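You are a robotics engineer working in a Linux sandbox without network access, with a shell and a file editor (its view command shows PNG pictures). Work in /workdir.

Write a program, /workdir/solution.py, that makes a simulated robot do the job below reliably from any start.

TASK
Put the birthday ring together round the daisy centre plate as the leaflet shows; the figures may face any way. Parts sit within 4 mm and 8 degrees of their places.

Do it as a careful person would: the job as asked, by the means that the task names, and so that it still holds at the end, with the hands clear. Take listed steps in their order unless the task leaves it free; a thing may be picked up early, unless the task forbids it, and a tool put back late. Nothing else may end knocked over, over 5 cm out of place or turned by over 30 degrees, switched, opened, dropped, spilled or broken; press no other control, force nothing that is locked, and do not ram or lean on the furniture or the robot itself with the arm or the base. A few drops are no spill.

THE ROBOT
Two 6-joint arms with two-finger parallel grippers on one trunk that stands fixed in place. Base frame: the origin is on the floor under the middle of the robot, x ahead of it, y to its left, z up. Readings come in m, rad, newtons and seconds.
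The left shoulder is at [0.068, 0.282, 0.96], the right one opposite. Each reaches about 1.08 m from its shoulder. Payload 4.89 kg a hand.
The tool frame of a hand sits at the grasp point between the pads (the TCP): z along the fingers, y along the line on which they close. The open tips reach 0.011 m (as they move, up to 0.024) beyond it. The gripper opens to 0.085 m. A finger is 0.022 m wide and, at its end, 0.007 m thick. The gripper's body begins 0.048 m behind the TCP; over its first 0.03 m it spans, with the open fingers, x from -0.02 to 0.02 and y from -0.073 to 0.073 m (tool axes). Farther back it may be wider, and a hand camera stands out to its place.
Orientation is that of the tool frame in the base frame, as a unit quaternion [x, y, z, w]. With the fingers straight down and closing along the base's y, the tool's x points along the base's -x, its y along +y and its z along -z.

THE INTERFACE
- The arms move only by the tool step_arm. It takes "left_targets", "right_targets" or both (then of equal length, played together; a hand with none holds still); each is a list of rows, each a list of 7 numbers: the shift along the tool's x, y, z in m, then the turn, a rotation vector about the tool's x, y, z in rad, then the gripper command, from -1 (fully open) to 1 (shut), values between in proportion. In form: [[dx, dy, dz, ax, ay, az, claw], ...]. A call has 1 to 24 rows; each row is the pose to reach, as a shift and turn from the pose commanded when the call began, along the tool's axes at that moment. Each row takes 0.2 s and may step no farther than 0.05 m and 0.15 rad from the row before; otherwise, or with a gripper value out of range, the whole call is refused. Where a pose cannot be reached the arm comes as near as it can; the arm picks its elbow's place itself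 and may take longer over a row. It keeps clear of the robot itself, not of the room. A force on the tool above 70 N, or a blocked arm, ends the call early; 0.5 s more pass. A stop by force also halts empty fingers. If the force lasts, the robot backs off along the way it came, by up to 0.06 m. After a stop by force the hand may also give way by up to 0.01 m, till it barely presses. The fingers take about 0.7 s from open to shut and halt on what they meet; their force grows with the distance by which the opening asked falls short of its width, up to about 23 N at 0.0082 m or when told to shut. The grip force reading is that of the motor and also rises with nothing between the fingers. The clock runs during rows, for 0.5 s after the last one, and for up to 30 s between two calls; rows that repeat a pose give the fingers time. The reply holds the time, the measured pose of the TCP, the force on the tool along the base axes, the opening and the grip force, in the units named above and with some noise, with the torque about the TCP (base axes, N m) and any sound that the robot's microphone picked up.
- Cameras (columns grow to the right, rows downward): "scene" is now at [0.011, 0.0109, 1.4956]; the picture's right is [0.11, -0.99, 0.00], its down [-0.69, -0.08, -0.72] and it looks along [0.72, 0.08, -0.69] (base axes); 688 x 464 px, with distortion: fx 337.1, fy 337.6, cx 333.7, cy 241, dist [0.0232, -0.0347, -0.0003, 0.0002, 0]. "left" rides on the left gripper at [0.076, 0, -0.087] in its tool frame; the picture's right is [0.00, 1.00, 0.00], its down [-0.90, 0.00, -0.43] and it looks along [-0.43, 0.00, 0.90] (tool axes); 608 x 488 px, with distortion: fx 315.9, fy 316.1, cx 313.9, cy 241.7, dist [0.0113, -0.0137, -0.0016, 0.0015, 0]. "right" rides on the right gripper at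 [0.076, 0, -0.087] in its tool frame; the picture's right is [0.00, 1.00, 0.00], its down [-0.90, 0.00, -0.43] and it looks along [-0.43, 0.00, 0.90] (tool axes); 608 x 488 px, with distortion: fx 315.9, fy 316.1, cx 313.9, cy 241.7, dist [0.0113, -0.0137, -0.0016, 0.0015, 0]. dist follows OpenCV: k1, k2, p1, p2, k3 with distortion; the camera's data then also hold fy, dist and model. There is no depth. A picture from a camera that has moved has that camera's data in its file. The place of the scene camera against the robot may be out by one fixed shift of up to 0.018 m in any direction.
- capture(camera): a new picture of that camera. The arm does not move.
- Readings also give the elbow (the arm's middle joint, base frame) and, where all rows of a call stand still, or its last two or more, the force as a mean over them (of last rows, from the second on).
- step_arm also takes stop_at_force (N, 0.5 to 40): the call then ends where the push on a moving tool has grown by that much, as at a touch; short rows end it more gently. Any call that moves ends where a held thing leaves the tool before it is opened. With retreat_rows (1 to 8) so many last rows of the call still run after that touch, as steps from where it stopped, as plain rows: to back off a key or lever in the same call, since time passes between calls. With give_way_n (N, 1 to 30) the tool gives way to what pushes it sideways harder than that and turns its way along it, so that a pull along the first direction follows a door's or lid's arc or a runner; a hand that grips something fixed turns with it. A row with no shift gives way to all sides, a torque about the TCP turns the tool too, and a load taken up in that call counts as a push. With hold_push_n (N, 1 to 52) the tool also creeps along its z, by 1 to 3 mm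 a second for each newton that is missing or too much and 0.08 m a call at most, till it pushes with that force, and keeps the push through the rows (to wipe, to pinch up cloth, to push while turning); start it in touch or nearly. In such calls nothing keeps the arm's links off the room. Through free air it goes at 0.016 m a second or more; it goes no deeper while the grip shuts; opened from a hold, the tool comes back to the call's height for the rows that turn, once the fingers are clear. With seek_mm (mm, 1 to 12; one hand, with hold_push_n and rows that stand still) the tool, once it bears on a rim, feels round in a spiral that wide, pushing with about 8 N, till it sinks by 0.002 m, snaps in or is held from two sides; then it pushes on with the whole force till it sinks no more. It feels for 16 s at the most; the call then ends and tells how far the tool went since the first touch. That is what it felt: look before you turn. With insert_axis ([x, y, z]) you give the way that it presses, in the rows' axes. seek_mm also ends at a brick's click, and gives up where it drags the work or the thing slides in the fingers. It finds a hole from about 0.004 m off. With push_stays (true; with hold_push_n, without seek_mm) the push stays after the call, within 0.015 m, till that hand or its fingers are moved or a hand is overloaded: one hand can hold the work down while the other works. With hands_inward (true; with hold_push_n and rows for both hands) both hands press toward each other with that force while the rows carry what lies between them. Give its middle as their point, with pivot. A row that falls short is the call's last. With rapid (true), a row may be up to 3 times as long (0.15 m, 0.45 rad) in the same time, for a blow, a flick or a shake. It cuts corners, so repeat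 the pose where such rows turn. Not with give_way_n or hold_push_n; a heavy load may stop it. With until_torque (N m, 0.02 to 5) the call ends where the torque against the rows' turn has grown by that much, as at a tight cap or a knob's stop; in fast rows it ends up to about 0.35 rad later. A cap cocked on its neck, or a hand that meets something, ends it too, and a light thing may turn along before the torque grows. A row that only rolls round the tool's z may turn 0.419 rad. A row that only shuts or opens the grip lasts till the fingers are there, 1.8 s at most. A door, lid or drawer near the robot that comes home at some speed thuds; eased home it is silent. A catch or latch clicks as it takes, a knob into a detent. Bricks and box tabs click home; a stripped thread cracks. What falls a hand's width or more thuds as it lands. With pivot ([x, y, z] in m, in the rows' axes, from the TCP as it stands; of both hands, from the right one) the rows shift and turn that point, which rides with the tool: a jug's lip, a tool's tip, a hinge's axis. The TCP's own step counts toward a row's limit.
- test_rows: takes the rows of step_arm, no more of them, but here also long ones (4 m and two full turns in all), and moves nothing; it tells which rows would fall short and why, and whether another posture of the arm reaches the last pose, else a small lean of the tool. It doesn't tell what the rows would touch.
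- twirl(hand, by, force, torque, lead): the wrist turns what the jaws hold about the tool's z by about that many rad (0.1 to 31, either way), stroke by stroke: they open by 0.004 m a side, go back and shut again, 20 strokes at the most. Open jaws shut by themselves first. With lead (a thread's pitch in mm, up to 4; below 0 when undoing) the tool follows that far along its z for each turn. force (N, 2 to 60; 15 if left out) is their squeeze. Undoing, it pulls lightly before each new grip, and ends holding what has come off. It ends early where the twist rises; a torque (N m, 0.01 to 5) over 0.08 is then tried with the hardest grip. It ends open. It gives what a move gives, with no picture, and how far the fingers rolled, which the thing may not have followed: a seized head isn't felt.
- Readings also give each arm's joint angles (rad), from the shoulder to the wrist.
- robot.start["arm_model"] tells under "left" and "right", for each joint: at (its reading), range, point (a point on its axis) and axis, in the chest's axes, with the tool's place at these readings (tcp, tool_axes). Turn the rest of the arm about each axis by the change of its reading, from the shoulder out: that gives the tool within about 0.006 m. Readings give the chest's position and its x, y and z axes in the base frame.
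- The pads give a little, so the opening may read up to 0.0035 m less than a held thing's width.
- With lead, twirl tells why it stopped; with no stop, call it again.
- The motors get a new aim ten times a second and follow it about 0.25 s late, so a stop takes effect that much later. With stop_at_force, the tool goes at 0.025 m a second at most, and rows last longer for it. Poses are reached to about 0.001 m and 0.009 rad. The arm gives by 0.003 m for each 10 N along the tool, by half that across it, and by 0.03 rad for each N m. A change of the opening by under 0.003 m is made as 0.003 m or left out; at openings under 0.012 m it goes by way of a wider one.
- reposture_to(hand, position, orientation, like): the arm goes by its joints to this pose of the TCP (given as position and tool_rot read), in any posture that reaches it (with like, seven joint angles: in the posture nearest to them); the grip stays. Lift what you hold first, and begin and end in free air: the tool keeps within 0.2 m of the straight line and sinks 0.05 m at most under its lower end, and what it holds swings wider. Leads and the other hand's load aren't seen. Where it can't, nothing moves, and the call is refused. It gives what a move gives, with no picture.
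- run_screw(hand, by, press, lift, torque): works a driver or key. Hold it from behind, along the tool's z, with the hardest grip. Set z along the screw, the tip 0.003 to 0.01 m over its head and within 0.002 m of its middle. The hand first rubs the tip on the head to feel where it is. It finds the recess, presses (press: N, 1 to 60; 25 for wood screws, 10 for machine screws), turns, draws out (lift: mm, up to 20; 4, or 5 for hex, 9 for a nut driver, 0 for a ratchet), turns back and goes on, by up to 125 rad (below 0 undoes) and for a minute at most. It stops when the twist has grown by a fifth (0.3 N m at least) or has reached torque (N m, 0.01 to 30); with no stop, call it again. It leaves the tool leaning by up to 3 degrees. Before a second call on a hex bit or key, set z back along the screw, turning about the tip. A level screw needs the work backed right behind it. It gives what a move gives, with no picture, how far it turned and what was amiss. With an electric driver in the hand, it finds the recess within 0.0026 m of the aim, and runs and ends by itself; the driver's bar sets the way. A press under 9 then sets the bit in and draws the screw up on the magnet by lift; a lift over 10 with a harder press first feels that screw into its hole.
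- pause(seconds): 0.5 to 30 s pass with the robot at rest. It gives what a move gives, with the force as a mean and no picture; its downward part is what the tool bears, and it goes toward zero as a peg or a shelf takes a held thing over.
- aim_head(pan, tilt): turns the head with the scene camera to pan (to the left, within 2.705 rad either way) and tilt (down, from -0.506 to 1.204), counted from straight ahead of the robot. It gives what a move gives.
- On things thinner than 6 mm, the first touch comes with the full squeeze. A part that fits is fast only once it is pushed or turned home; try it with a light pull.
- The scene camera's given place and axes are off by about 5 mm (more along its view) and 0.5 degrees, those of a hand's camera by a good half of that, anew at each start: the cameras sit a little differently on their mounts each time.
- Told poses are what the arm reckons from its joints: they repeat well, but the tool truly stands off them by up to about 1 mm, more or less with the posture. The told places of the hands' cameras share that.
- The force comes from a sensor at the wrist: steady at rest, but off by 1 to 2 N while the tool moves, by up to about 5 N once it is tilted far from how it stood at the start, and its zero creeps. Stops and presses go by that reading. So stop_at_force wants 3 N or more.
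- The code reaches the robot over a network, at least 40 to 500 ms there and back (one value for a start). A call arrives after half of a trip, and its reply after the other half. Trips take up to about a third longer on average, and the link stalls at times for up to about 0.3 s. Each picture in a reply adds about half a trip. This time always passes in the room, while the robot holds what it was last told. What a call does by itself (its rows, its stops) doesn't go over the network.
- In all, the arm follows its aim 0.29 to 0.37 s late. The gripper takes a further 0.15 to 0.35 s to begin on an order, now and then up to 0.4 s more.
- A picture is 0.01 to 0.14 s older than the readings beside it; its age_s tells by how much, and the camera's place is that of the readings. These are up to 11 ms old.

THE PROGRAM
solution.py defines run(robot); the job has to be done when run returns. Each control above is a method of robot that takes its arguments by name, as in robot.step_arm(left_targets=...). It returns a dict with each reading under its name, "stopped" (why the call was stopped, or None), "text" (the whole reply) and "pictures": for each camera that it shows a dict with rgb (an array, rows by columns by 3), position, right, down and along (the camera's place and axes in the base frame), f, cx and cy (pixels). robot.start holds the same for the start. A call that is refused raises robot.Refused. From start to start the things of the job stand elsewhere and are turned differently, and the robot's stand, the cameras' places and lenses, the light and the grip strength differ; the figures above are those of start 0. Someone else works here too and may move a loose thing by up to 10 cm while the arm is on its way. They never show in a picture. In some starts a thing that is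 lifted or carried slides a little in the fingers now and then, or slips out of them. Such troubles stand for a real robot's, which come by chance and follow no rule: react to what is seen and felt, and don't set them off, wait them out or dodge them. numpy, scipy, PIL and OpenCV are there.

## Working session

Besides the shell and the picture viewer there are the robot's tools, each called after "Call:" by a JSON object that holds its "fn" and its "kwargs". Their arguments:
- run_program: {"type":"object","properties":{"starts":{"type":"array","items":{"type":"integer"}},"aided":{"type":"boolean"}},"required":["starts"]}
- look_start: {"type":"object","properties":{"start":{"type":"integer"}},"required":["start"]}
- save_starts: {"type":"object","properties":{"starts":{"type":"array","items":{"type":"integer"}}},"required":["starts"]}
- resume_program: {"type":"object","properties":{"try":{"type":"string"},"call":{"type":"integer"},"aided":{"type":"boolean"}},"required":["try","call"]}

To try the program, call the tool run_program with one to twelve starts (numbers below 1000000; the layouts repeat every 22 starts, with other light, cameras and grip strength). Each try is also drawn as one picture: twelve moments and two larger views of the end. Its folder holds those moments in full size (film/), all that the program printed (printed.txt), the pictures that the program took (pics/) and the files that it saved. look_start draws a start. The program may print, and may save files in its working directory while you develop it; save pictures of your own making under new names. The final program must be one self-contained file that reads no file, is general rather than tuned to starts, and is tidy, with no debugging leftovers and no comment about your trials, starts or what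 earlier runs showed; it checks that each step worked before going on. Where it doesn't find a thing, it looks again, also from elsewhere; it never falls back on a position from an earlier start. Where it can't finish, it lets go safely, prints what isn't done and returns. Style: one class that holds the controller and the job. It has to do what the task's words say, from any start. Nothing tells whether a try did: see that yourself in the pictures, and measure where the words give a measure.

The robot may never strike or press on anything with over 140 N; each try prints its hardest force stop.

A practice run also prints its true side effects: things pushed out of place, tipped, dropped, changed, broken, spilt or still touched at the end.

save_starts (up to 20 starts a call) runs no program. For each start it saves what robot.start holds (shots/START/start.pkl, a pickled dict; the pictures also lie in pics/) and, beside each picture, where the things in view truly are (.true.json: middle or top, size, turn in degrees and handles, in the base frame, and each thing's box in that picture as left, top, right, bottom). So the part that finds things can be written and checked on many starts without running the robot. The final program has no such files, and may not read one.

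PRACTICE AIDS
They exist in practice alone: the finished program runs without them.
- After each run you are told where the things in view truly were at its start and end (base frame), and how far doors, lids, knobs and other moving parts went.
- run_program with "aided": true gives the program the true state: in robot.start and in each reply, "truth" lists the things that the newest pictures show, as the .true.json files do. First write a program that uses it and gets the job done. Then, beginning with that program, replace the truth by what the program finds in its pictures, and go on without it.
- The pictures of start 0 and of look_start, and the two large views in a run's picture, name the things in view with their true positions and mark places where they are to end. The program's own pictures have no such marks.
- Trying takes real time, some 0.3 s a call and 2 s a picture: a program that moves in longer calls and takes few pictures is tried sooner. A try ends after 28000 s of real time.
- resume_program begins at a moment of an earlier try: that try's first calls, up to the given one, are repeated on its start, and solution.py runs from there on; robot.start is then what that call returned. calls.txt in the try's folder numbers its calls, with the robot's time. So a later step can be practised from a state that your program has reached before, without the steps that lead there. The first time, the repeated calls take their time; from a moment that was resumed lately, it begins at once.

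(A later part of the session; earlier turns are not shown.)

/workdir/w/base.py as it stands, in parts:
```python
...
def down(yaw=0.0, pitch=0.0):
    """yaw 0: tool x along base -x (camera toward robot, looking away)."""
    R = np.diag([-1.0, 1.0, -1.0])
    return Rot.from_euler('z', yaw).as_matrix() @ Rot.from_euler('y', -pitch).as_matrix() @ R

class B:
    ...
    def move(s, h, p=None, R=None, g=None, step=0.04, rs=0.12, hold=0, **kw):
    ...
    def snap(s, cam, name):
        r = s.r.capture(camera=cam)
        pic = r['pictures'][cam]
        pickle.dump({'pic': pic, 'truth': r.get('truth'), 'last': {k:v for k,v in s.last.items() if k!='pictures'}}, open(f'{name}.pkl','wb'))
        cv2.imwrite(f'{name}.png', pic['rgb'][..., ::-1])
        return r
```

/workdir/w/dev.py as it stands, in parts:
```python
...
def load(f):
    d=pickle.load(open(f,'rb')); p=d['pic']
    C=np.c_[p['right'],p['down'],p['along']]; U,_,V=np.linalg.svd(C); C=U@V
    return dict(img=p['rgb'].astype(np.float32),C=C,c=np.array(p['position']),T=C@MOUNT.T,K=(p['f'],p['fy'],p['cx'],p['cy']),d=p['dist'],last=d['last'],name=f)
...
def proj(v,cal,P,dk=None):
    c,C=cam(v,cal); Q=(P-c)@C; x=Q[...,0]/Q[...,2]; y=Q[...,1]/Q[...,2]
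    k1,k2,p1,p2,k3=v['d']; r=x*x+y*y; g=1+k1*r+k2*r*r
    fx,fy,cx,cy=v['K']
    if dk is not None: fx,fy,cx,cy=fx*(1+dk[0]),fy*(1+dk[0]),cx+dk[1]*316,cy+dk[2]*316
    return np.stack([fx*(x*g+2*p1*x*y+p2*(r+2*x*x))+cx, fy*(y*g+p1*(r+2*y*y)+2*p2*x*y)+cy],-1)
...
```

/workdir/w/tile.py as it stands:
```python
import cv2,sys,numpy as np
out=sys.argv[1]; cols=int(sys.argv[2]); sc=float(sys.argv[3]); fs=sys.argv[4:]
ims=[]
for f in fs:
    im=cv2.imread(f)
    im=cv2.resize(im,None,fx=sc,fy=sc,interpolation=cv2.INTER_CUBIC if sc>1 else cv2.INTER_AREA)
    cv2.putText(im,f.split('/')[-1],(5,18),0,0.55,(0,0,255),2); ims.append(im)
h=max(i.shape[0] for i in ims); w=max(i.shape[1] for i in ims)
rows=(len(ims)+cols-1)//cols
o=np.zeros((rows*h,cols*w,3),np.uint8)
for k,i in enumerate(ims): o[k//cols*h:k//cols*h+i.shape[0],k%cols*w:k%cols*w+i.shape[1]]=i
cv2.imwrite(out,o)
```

View /workdir/w/a.png

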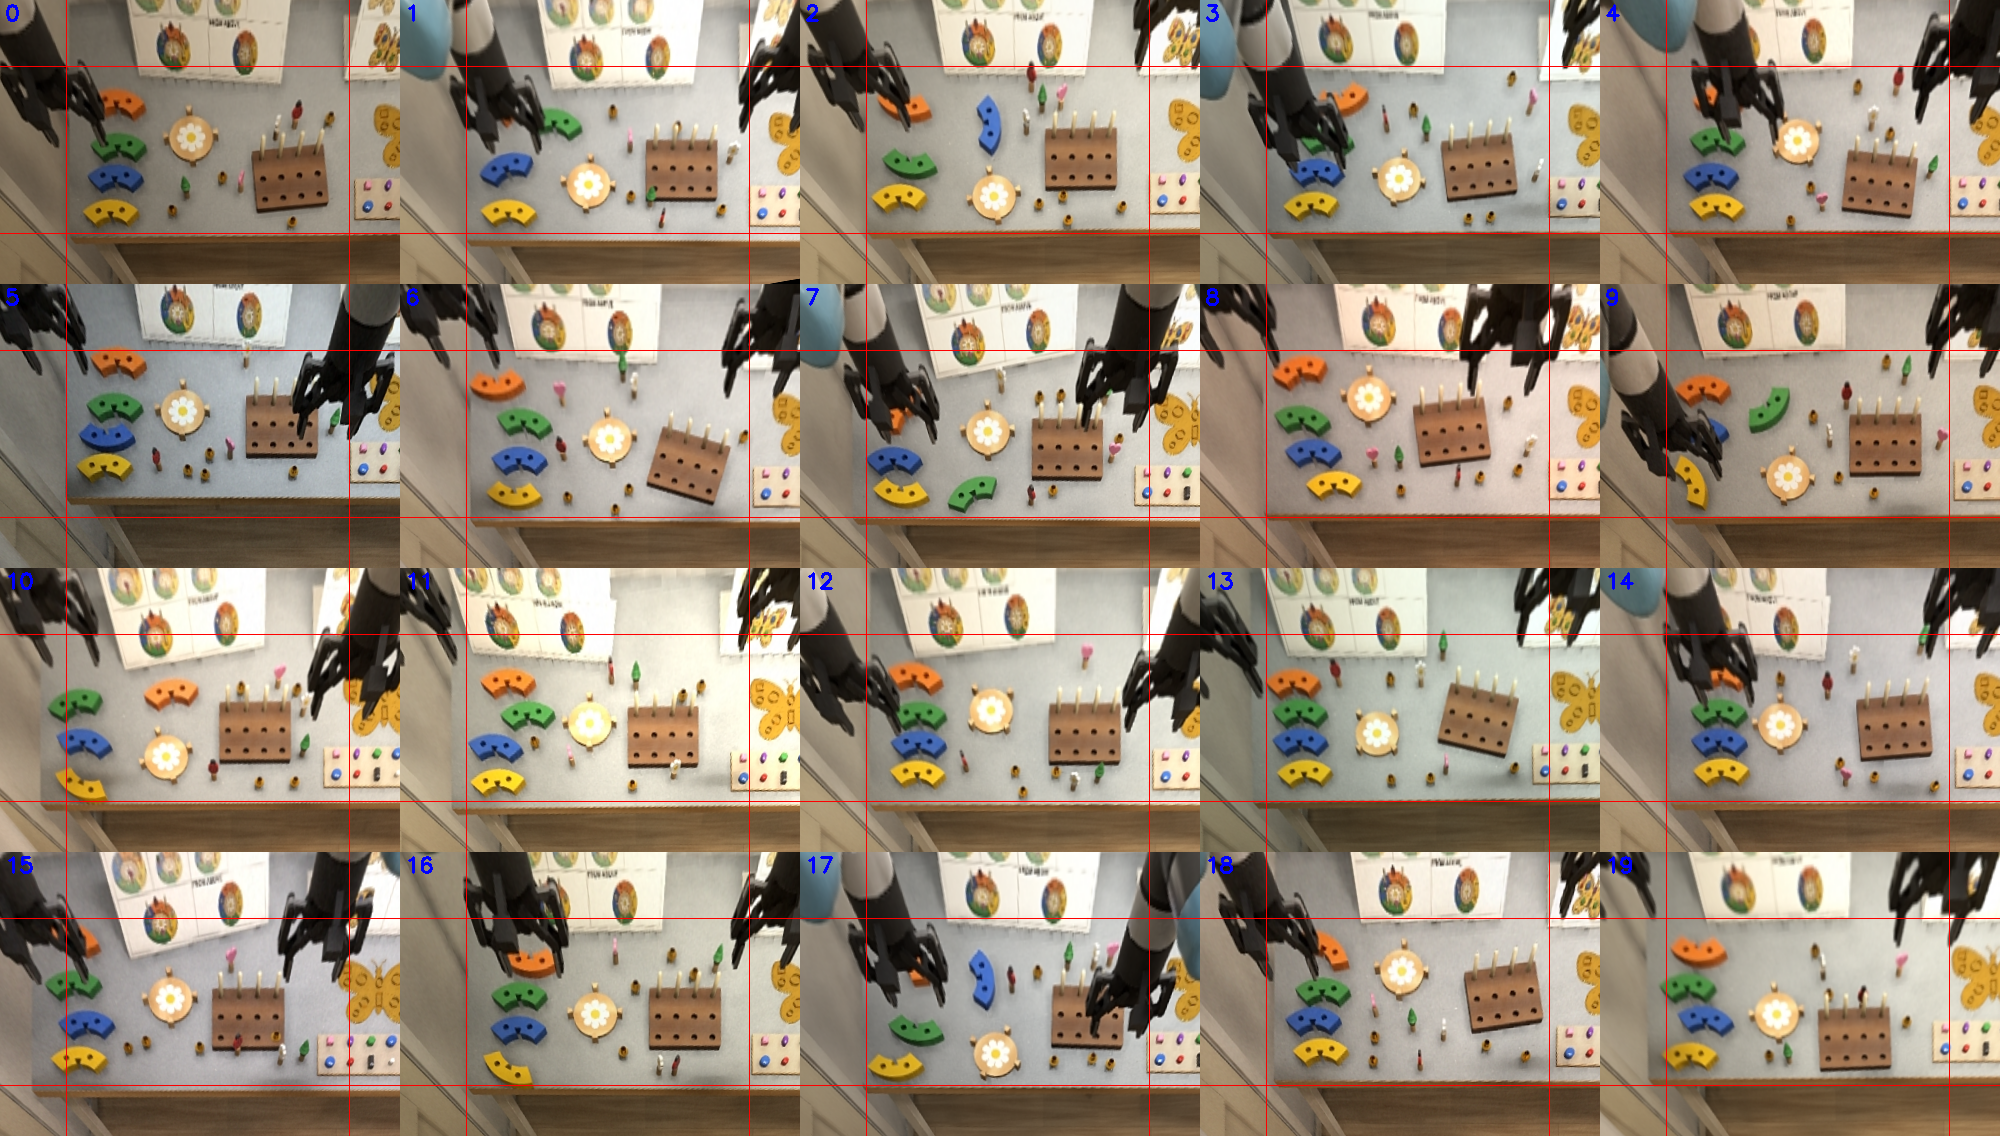

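Call:
{"fn": "run_program", "kwargs": {"starts": [0]}}

```text
start 0: the program ran to its end; ended at 34 s after 17 calls; force stops 0; side effects: none; picture: runs/009_start0/film.png
truly, at the start (base frame, m): daisy centre plate middle [0.881, 0.132, 0.75], turned -176.0 degrees; green ring piece middle [0.85, 0.345, 0.75], turned 0.0 degrees; brass candle holder middle [0.624, -0.163, 0.752], turned 109.0 degrees; cream candle middle [0.808, -0.073, 0.779], turned -85.0 degrees; heart figure middle [0.729, -0.014, 0.764], turned 161.0 degrees; yellow ring piece middle [0.656, 0.367, 0.75], turned 1.0 degrees; brass candle holder middle [0.662, 0.187, 0.752], turned -7.0 degrees; cream candle middle [0.813, -0.126, 0.779], turned -85.0 degrees; daisy figure middle [0.883, -0.117, 0.767], turned -20.0 degrees; orange ring piece middle [0.977, 0.347, 0.75], turned -5.0 degrees; brass candle holder middle [0.757, 0.04, 0.752], turned -52.0 degrees; cream candle middle [0.818, -0.179, 0.779], turned -85.0 degrees; ladybird figure middle [0.916, -0.173, 0.77], turned 109.0 degrees; blue ring piece middle [0.759, 0.354, 0.75], turned 0.0 degrees; brass candle holder middle [0.924, -0.274, 0.752], turned 61.0 degrees; cream candle middle [0.822, -0.232, 0.779], turned -85.0 degrees
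truly, at the end (base frame, m): daisy centre plate middle [0.881, 0.132, 0.75], turned -176.0 degrees; green ring piece middle [0.85, 0.345, 0.75], turned 0.0 degrees; brass candle holder middle [0.624, -0.163, 0.752], turned 109.0 degrees; cream candle middle [0.808, -0.073, 0.779], turned -85.0 degrees; heart figure middle [0.729, -0.014, 0.764], turned 161.0 degrees; yellow ring piece middle [0.656, 0.367, 0.75], turned 1.0 degrees; brass candle holder middle [0.662, 0.187, 0.752], turned -7.0 degrees; cream candle middle [0.813, -0.126, 0.779], turned -85.0 degrees; daisy figure middle [0.883, -0.117, 0.767], turned -20.0 degrees; orange ring piece middle [0.977, 0.347, 0.75], turned -5.0 degrees; brass candle holder middle [0.757, 0.04, 0.752], turned -52.0 degrees; cream candle middle [0.818, -0.179, 0.779], turned -85.0 degrees; ladybird figure middle [0.916, -0.173, 0.77], turned 109.0 degrees; blue ring piece middle [0.759, 0.354, 0.75], turned 0.0 degrees; cream candle middle [0.822, -0.232, 0.779], turned -85.0 degrees; fir figure middle [0.714, 0.145, 0.771], turned 112.0 degrees
```

```bash
cd /workdir && d=runs/009_start0; python3 w/tile.py w/a.png 3 1 $d/d0.png $d/d1.png $d/d2.png $d/a0.png $d/a3.png $d/a4.png
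```

```text
(no output)
```

View /workdir/w/a.png

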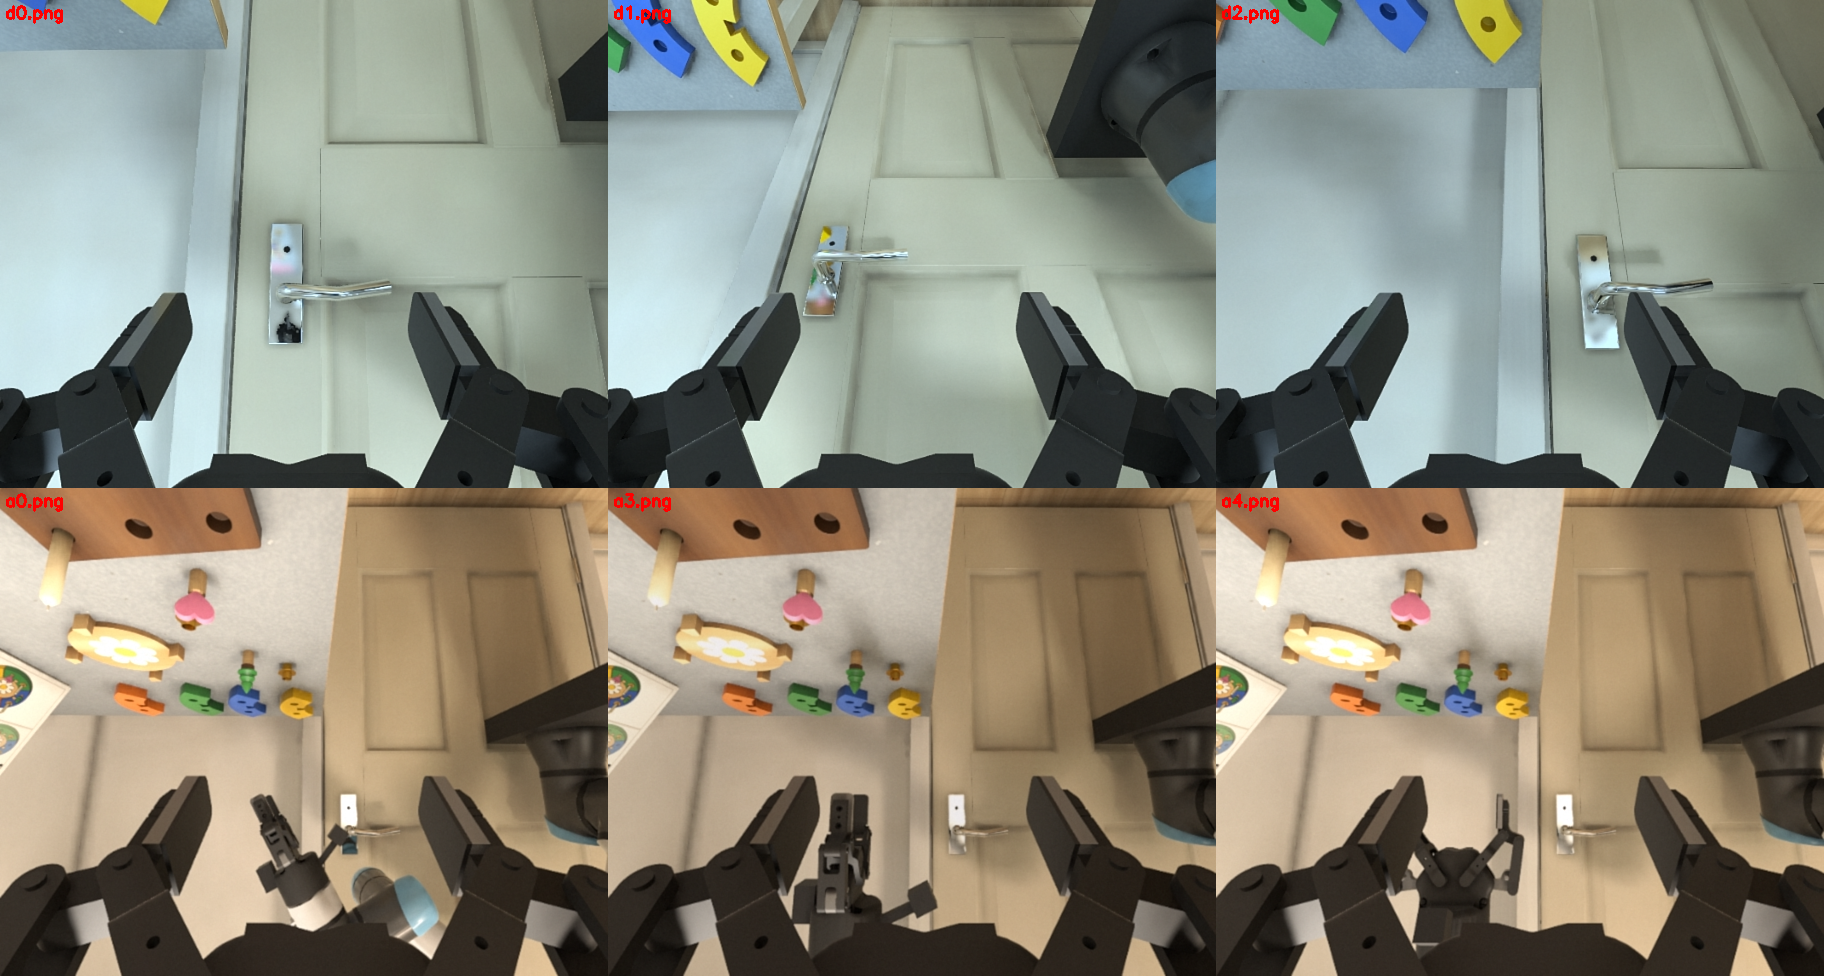

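```bash
cd /workdir/w && cat > m6.py <<'E'
from dev import *
L=np.load('x1.npy')[:6]; Rr=np.load('x3.npy')[:6]
vs=[load(f'../runs/009_start0/d{k}.pkl') for k in range(3)]
for n,pts in dict(tip=[(391,287),(299,256),(496,285)],bend=[(283,289),(210,258),(390,287)],key=[(287,249),(224,243),(378,258)],corner=[(225,47),(193,108),(324,88)]).items():
    r=least_squares(lambda P:np.concatenate([proj(v,L,P)-p for v,p in zip(vs,pts)]),[.5,.55,1]); print(n,r.x,r.cost)
ims=[]
for f in ('a3','a4'):
    v=load(f'../runs/009_start0/{f}.pkl'); t=np.array(v['last']['left_position'])
    res=1/3000; X,Z=np.meshgrid(np.arange(-.11,.11,res),np.arange(.16,-.03,-res)); P=t+np.stack([-X,0*X,Z],-1); uv=proj(v,Rr,P).astype(np.float32)
    im=cv2.remap(v['img']*1.5,uv[...,0],uv[...,1],cv2.INTER_CUBIC).clip(0,255).astype(np.uint8)[...,::-1].copy()
    for z in range(-20,160,20):
        for x in range(-100,110,20): cv2.circle(im,(330+x*3,480-z*3),2,(255,0,0) if x and z else (0,255,255),-1)
    ims.append(im)
cv2.imwrite('a.png',np.hstack(ims))
E
python3 m6.py
```

```text
tip [0.4101 0.5278 1.0176] 2.3707310019984473
bend [0.5268 0.5339 1.0177] 0.9030475988884055
key [0.5269 0.5766 0.9646] 0.006754242257316784
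corner [0.5967 0.4964 0.7411] 1.8075140076720984
```

View /workdir/w/a.png

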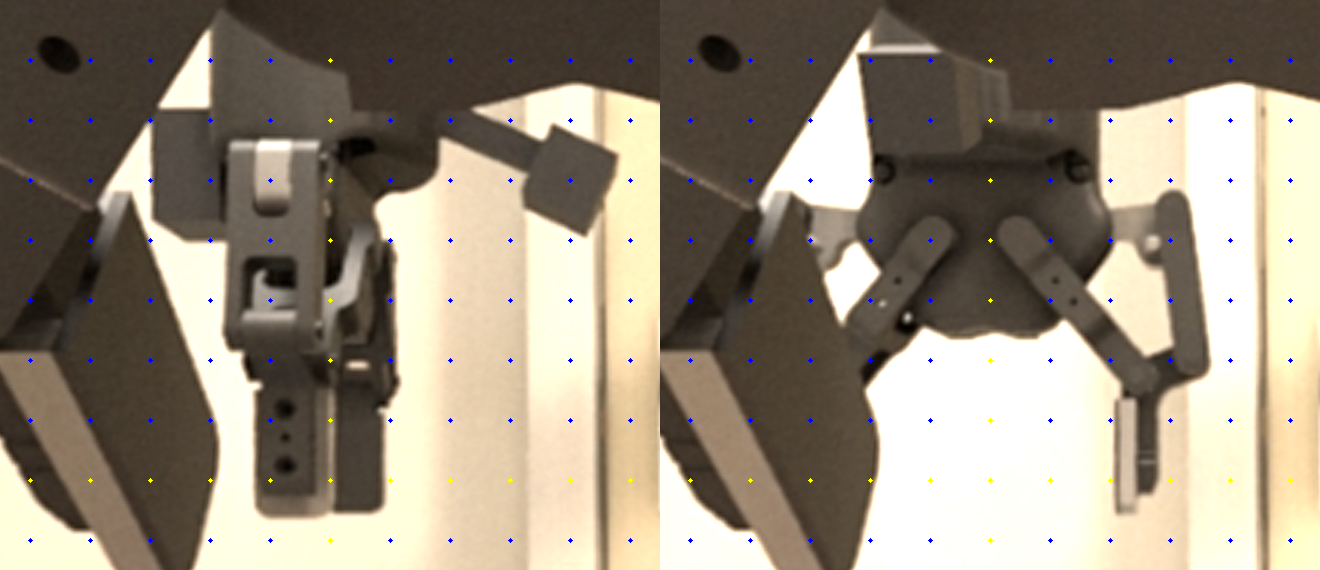

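```bash
cd /workdir && cat w/base.py > solution.py; cat >> solution.py <<'E'

def cl(w): return 1-2*w/0.085
def tip(w): return 0.011+np.sqrt(0.0575**2-(w/2-0.0055)**2)-0.044
def run(robot):
    b = B(robot); h='left'
    def show(t, r=None):
        r = r or b.last
        extra=[l for l in r['text'].split('\n') if not l.startswith(('left_','right_','chest','head','clock','left joints','stopped in','stops so'))]
        print(t, r[h+'_position'], r[h+'_wrist_force'], 'op', r[h+'_opening'], [e[:160] for e in extra])
    def pick(xy,z,yaw,w,name,t=0):
        b.move(h,[*xy,0.88],down(yaw/2+0,t),g=cl(w+0.018)); b.move(h,R=down(yaw,t))
        b.move(h,[*xy,z],hold=1); show('at '+name)
        b.move(h,g=1,hold=3); show('shut'); b.move(h,[*xy,0.87]); b.snap(h,name+'_held')
    def place(xy,z,yaws,w,name,above,offs,t=0,f=4):
        for y in yaws: b.move(h,[*xy,0.87],down(y,t))
        b.move(h,[*xy,z+above+0.02],hold=1); b.snap(h,name+'_hover')
        for o in offs:
            q=xy+np.array(o)/1000
            b.move(h,[*q,z+above+0.004],hold=1)
            b.move(h,[*q,z+above-0.007],step=0.002,hold=1,stop_at_force=f); show(f'{name} off {o} rest {1e3*(b.last[h+"_position"][2]-z):.1f}')
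            if o is not offs[-1]: b.move(h,[*q,z+above+0.004])
        if b.last['stopped']:
            b.last=robot.step_arm(left_targets=[[0,0,0,0,0,0,1]]*3,hold_push_n=8,seek_mm=3,insert_axis=list(b.R[h].T@[0,0,-1.])); show('seek')
            b.p[h]=np.array(b.last[h+'_position'])
        b.move(h,[*b.p[h][:2],z-0.004],step=0.002,hold=1,stop_at_force=12); show(f'home rest {1e3*(b.last[h+"_position"][2]-z):.1f}')
        b.snap(h,name+'_in')
        b.move(h,b.p[h]+[0,0,0.005],step=0.001,hold=2); show('pull')
        b.move(h,b.p[h]-[0,0,0.008],step=0.002,hold=1,stop_at_force=8); show('again')
        b.move(h,g=cl(w+0.012),hold=2); b.move(h,b.p[h]+[0,0,0.09]); b.snap(h,name+'_done')
    u=lambda a,r: np.array([np.cos(a),np.sin(a)])*r
    P=np.array([0.8804,0.1319]); pa=0.0691+np.pi
    t=0.26; zz=0.0098+tip(0.05)*np.cos(t)+0.011*np.sin(t)
    pick(np.array([0.5751,0.3652])+u(0.0248,0.0895)-u(0.0248+np.pi/2,0.003),0.7393+zz,0.0248+np.pi/2,0.05,'yel',t)
    place(P+u(pa,0.0895)-u(pa+np.pi/2,0.003),0.7388+zz,[0,0.0691-np.pi/2],0.05,'yel',0.02,[(0,2.5),(0,0)],t)
    pick([0.662,0.187],0.7393+0.0155+tip(0.0155),0.0,0.0155,'hold')
    place(P+u(pa-np.pi/8,0.09),0.7388+0.008+0.0155+tip(0.0155),[0],0.0155,'hold',0.012,[(0,0),(0,0.7),(0,1.4),(0,2.2)])
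    pick([0.729,-0.014],0.7393+0.026+tip(0.008),np.radians(-19),0.008,'heart')
    place(P+u(pa+np.pi/8,0.09),0.7388+0.026+tip(0.008),[0],0.008,'heart',0.02,[(0,0),(0.7,0),(1.4,0),(2.2,0)])
    pick([0.808,-0.073],0.7433+0.035+tip(0.012),0.0,0.012,'cand')
    place(P+u(pa-np.pi/8,0.09),0.7388+0.018+0.035+tip(0.012),[0],0.012,'cand',0.014,[(0,0),(0,0.7),(0,1.4),(0,2.2)])
    pick([0.714,0.145],0.7393+0.022+tip(0.027),0.0,0.027,'fir')
    b.move(h,[0.714,0.145,0.7393+0.022+tip(0.027)-0.003],step=0.005,stop_at_force=4); show('fir down'); b.snap(h,'fir_down')
    b.move(h,g=-0.2,hold=2); b.move(h,b.p[h]+[0,0,0.09]); b.snap(h,'fir_done')
E
```

```text
(no output)
```

Call:
{"fn": "run_program", "kwargs": {"starts": [0]}}

```text
start 0: the program ran to its end; ended at 204 s after 114 calls; force stops 0; side effects: none; picture: runs/010_start0/film.png
truly, at the start (base frame, m): daisy centre plate middle [0.881, 0.132, 0.75], turned -176.0 degrees; green ring piece middle [0.85, 0.345, 0.75], turned 0.0 degrees; brass candle holder middle [0.624, -0.163, 0.752], turned 109.0 degrees; cream candle middle [0.808, -0.073, 0.779], turned -85.0 degrees; heart figure middle [0.729, -0.014, 0.764], turned 161.0 degrees; yellow ring piece middle [0.656, 0.367, 0.75], turned 1.0 degrees; brass candle holder middle [0.662, 0.187, 0.752], turned -7.0 degrees; cream candle middle [0.813, -0.126, 0.779], turned -85.0 degrees; daisy figure middle [0.883, -0.117, 0.767], turned -20.0 degrees; orange ring piece middle [0.977, 0.347, 0.75], turned -5.0 degrees; brass candle holder middle [0.757, 0.04, 0.752], turned -52.0 degrees; cream candle middle [0.818, -0.179, 0.779], turned -85.0 degrees; ladybird figure middle [0.916, -0.173, 0.77], turned 109.0 degrees; blue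 ring piece middle [0.759, 0.354, 0.75], turned 0.0 degrees; brass candle holder middle [0.924, -0.274, 0.752], turned 61.0 degrees; cream candle middle [0.822, -0.232, 0.779], turned -85.0 degrees
truly, at the end (base frame, m): daisy centre plate middle [0.881, 0.133, 0.75], turned -176.0 degrees; green ring piece middle [0.85, 0.345, 0.75], turned 0.0 degrees; brass candle holder middle [0.624, -0.163, 0.752], turned 109.0 degrees; cream candle middle [0.795, 0.163, 0.787], turned -84.0 degrees; heart figure middle [0.801, 0.094, 0.771], turned 179.0 degrees; yellow ring piece middle [0.8, 0.128, 0.75], turned -175.0 degrees; brass candle holder middle [0.795, 0.162, 0.759], turned -6.0 degrees; cream candle middle [0.813, -0.126, 0.779], turned -85.0 degrees; daisy figure middle [0.883, -0.117, 0.767], turned -20.0 degrees; orange ring piece middle [0.977, 0.347, 0.75], turned -5.0 degrees; brass candle holder middle [0.757, 0.04, 0.752], turned -52.0 degrees; cream candle middle [0.818, -0.179, 0.779], turned -85.0 degrees; ladybird figure middle [0.916, -0.173, 0.77], turned 109.0 degrees; blue ring piece middle [0.759, 0.354, 0.75], turned 0.0 degrees; brass candle holder middle [0.924, -0.274, 0.752], turned 61.0 degrees; cream candle middle [0.822, -0.232, 0.779], turned -85.0 degrees
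nd): the force on the tool changed by as much as was asked; the commanded pose now lies on the row's line, as far along as the tool got
again [0.7946, 0.1621, 0.7863] [-0.3, -0.2, 1.2] op 0.0156 []
at heart [0.7291, -0.0137, 0.7899] [-0.6, -0.5, 0.4] op 0.0276 []
shut [0.7291, -0.0137, 0.79] [-0.3, -0.3, 0.7] op 0.008 []
STOP stopped in row 6 (left hand): the force on the tool changed by as much as was asked; the commanded pose now lies on the row's line, as far along as the tool got
heart off (0, 0) rest 19.4 [0.8002, 0.0922, 0.8087] [-0.7, -0.2, -0.3] op 0.008 []
STOP stopped in row 5 (left hand): the force on the tool changed by as much as was asked; the commanded pose now lies on the row's line, as far along as the tool got
heart off (0.7, 0) rest 20.1 [0.8006, 0.0916, 0.8094] [-0.9, -0.2, -0.2] op 0.008 []
STOP stopped in row 6 (left hand): the force on the tool changed by as much as was asked; the commanded pose now lies on the row's line, as far along as the tool got
heart off (1.4, 0) rest 19.6 [0.8007, 0.0916, 0.8089] [-0.1, -0.1, -0.3] op 0.008 []
heart off (2.2, 0) rest 13.0 [0.8017, 0.0917, 0.8023] [-0.4, 0.1, 0.1] op 0.008 []
STOP stopped in row 8 (left hand): the force on the tool changed by as much as was asked; the commanded pose now lies on the row's line, as far along as the tool got
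home rest 7.6 [0.8022, 0.0917, 0.7969] [-0.8, -0.6, 1.5] op 0.008 []
pull [0.8021, 0.0917, 0.8017] [-1.0, 0.0, 0.0] op 0.008 []
again [0.802, 0.0918, 0.797] [-1.7, 0.2, 5.2] op 0.008 []
at cand [0.8083, -0.0724, 0.8021] [-0.9, 0.1, -0.1] op 0.0304 []
shut [0.8084, -0.0724, 0.8022] [-1.1, 0.2, 0.0] op 0.012 []
cand off (0, 0) rest 6.7 [0.7949, 0.1607, 0.823] [-0.3, -0.4, 0.3] op 0.012 []
cand off (0, 0.7) rest 6.8 [0.7951, 0.1613, 0.8231] [-0.8, -0.6, 0.4] op 0.012 []
cand off (0, 1.4) rest 6.8 [0.7951, 0.1618, 0.8231] [-1.0, -0.6, 0.4] op 0.012 []
cand off (0, 2.2) rest 7.0 [0.7954, 0.1626, 0.8233] [-0.9, -0.1, 0.3] op 0.012 []
home rest -3.9 [0.7952, 0.1631, 0.8124] [-0.9, -0.3, 0.0] op 0.012 []
pull [0.7953, 0.163, 0.8171] [-1.0, 0.3, -0.3] op 0.012 []
again [0.7954, 0.1629, 0.8103] [-0.8, 0.0, 2.3] op 0.012 []
at fir [0.7137, 0.145, 0.7851] [-0.2, 0.2, 0.2] op 0.0449 []
shut [0.7137, 0.145, 0.7854] [-0.2, -0.2, 0.4] op 0.0269 []
STOP stopped in row 18 (left hand): the force on the tool changed by as much as was asked; the commanded pose now lies on the row's line, as far along as the tool got
fir down [0.7146, 0.1449, 0.7854] [-0.5, 0.1, 0.5] op 0.0269 []
```

```bash
cd /workdir; d=runs/010_start0; grep -v ^STOP $d/printed.txt | cut -c1-260;  python3 w/tile.py w/a.png 3 0.9 $d/yel_hover.png $d/yel_in.png $d/hold_hover.png $d/heart_hover.png $d/fir_held.png $d/fir_done.png
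```

```text
at yel [0.6641, 0.3645, 0.7721] [-0.1, 0.1, -0.4] op 0.0683 []
shut [0.6641, 0.3645, 0.7723] [-0.4, 0.3, -0.5] op 0.0508 []
yel off (0, 2.5) rest 13.0 [0.7912, 0.1312, 0.7848] [-0.5, -0.3, 0.5] op 0.0508 []
yel off (0, 0) rest 13.2 [0.791, 0.129, 0.785] [-0.6, -0.2, 0.2] op 0.0508 []
home rest 0.4 [0.7909, 0.1288, 0.7722] [-2.1, 0.5, 9.3] op 0.0508 []
pull [0.7911, 0.1287, 0.7729] [-0.3, 0.1, 0.2] op 0.0508 []
again [0.7914, 0.1289, 0.7722] [0.2, -0.5, 1.6] op 0.0508 []
at hold [0.6619, 0.1872, 0.7793] [-0.4, -0.1, 0.3] op 0.034 []
shut [0.662, 0.1873, 0.7794] [-0.4, 0.0, 0.3] op 0.0156 []
hold off (0, 0) rest 4.9 [0.7947, 0.1596, 0.7917] [-0.4, -0.3, 0.7] op 0.0156 []
hold off (0, 0.7) rest 5.0 [0.7946, 0.1604, 0.7918] [-0.2, -0.6, -0.5] op 0.0156 []
hold off (0, 1.4) rest 5.0 [0.7946, 0.1612, 0.7918] [-0.1, -0.5, 0.9] op 0.0156 []
hold off (0, 2.2) rest 4.7 [0.7948, 0.1624, 0.7915] [-0.9, -0.2, -0.2] op 0.0156 []
home rest -0.6 [0.7946, 0.1623, 0.7862] [-2.0, 0.9, 6.4] op 0.0156 []
pull [0.7944, 0.1624, 0.7871] [-0.7, 0.3, 0.0] op 0.0156 []
again [0.7946, 0.1621, 0.7863] [-0.3, -0.2, 1.2] op 0.0156 []
at heart [0.7291, -0.0137, 0.7899] [-0.6, -0.5, 0.4] op 0.0276 []
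shut [0.7291, -0.0137, 0.79] [-0.3, -0.3, 0.7] op 0.008 []
heart off (0, 0) rest 19.4 [0.8002, 0.0922, 0.8087] [-0.7, -0.2, -0.3] op 0.008 []
heart off (0.7, 0) rest 20.1 [0.8006, 0.0916, 0.8094] [-0.9, -0.2, -0.2] op 0.008 []
heart off (1.4, 0) rest 19.6 [0.8007, 0.0916, 0.8089] [-0.1, -0.1, -0.3] op 0.008 []
heart off (2.2, 0) rest 13.0 [0.8017, 0.0917, 0.8023] [-0.4, 0.1, 0.1] op 0.008 []
home rest 7.6 [0.8022, 0.0917, 0.7969] [-0.8, -0.6, 1.5] op 0.008 []
pull [0.8021, 0.0917, 0.8017] [-1.0, 0.0, 0.0] op 0.008 []
again [0.802, 0.0918, 0.797] [-1.7, 0.2, 5.2] op 0.008 []
at cand [0.8083, -0.0724, 0.8021] [-0.9, 0.1, -0.1] op 0.0304 []
shut [0.8084, -0.0724, 0.8022] [-1.1, 0.2, 0.0] op 0.012 []
cand off (0, 0) rest 6.7 [0.7949, 0.1607, 0.823] [-0.3, -0.4, 0.3] op 0.012 []
cand off (0, 0.7) rest 6.8 [0.7951, 0.1613, 0.8231] [-0.8, -0.6, 0.4] op 0.012 []
cand off (0, 1.4) rest 6.8 [0.7951, 0.1618, 0.8231] [-1.0, -0.6, 0.4] op 0.012 []
cand off (0, 2.2) rest 7.0 [0.7954, 0.1626, 0.8233] [-0.9, -0.1, 0.3] op 0.012 []
home rest -3.9 [0.7952, 0.1631, 0.8124] [-0.9, -0.3, 0.0] op 0.012 []
pull [0.7953, 0.163, 0.8171] [-1.0, 0.3, -0.3] op 0.012 []
again [0.7954, 0.1629, 0.8103] [-0.8, 0.0, 2.3] op 0.012 []
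at fir [0.7137, 0.145, 0.7851] [-0.2, 0.2, 0.2] op 0.0449 []
shut [0.7137, 0.145, 0.7854] [-0.2, -0.2, 0.4] op 0.0269 []
fir down [0.7146, 0.1449, 0.7854] [-0.5, 0.1, 0.5] op 0.0269 []
```

View /workdir/w/a.png

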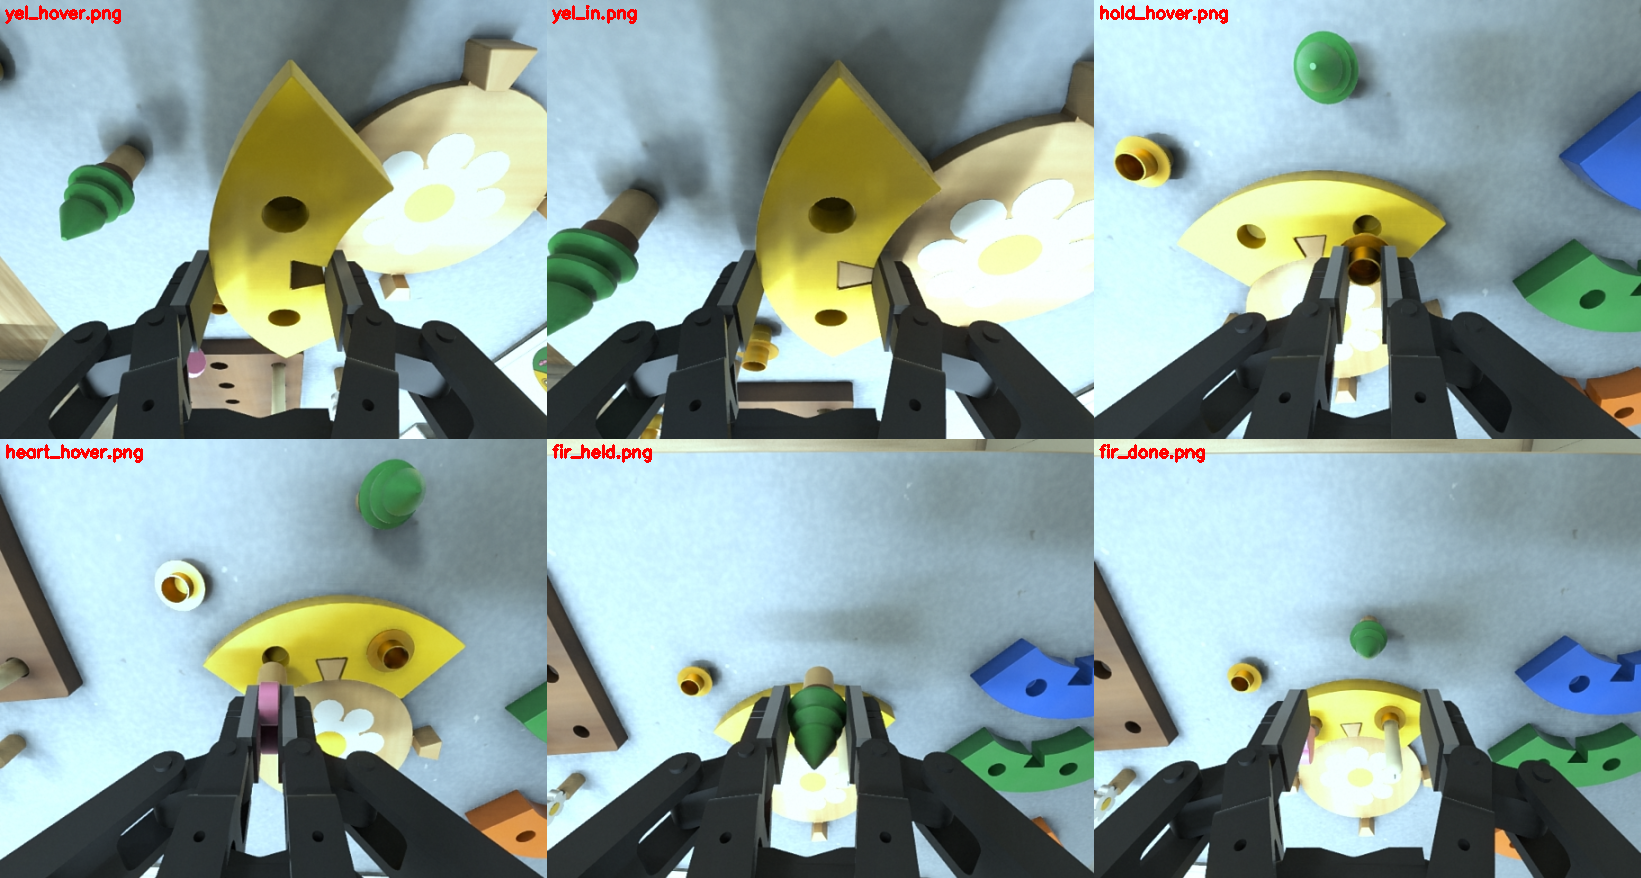

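```bash
cd /workdir && cat w/base.py > solution.py; cat >> solution.py <<'E'

SURVEY={'left':[(0.64,0.27,1.13,0,0),(0.76,0.27,1.08,0,0.2),(0.80,0.32,1.06,-1.57,0),(0.78,0.12,1.06,1.57,0.25),(0.93,0.17,1.03,2.6,-0.15)],
 'right':[(0.64,-0.15,1.13,0,0),(0.76,-0.15,1.08,0,0.2),(0.80,-0.30,1.06,1.57,0),(0.76,0.05,1.06,-1.57,0.25),(0.9,-0.1,1.03,-2.3,-0.15)]}
def run(robot):
    b = B(robot)
    b.move('right',[0.5,-0.45,1.03])
    for h in ('left','right'):
        y0=0
        for k,(x,y,z,yaw,t) in enumerate(SURVEY[h]):
            R=down(yaw,t); p=np.array([x,y,z])-R@[0.076,0,-0.087]
            if abs(yaw-y0)>2.5: b.move(h,(p+b.p[h])/2,down((yaw+y0)/2),rs=0.145)
            b.move(h,p,R,hold=1,rs=0.145,step=0.048); y0=yaw
            if 'out of reach' in b.last['text']: print('short',h,k)
            b.snap(h,f's_{h}{k}')
        if h=='left': b.move(h,[0.5,0.3,1.03],down(0.5),rs=0.145,step=0.048)
E
```

```text
(no output)
```

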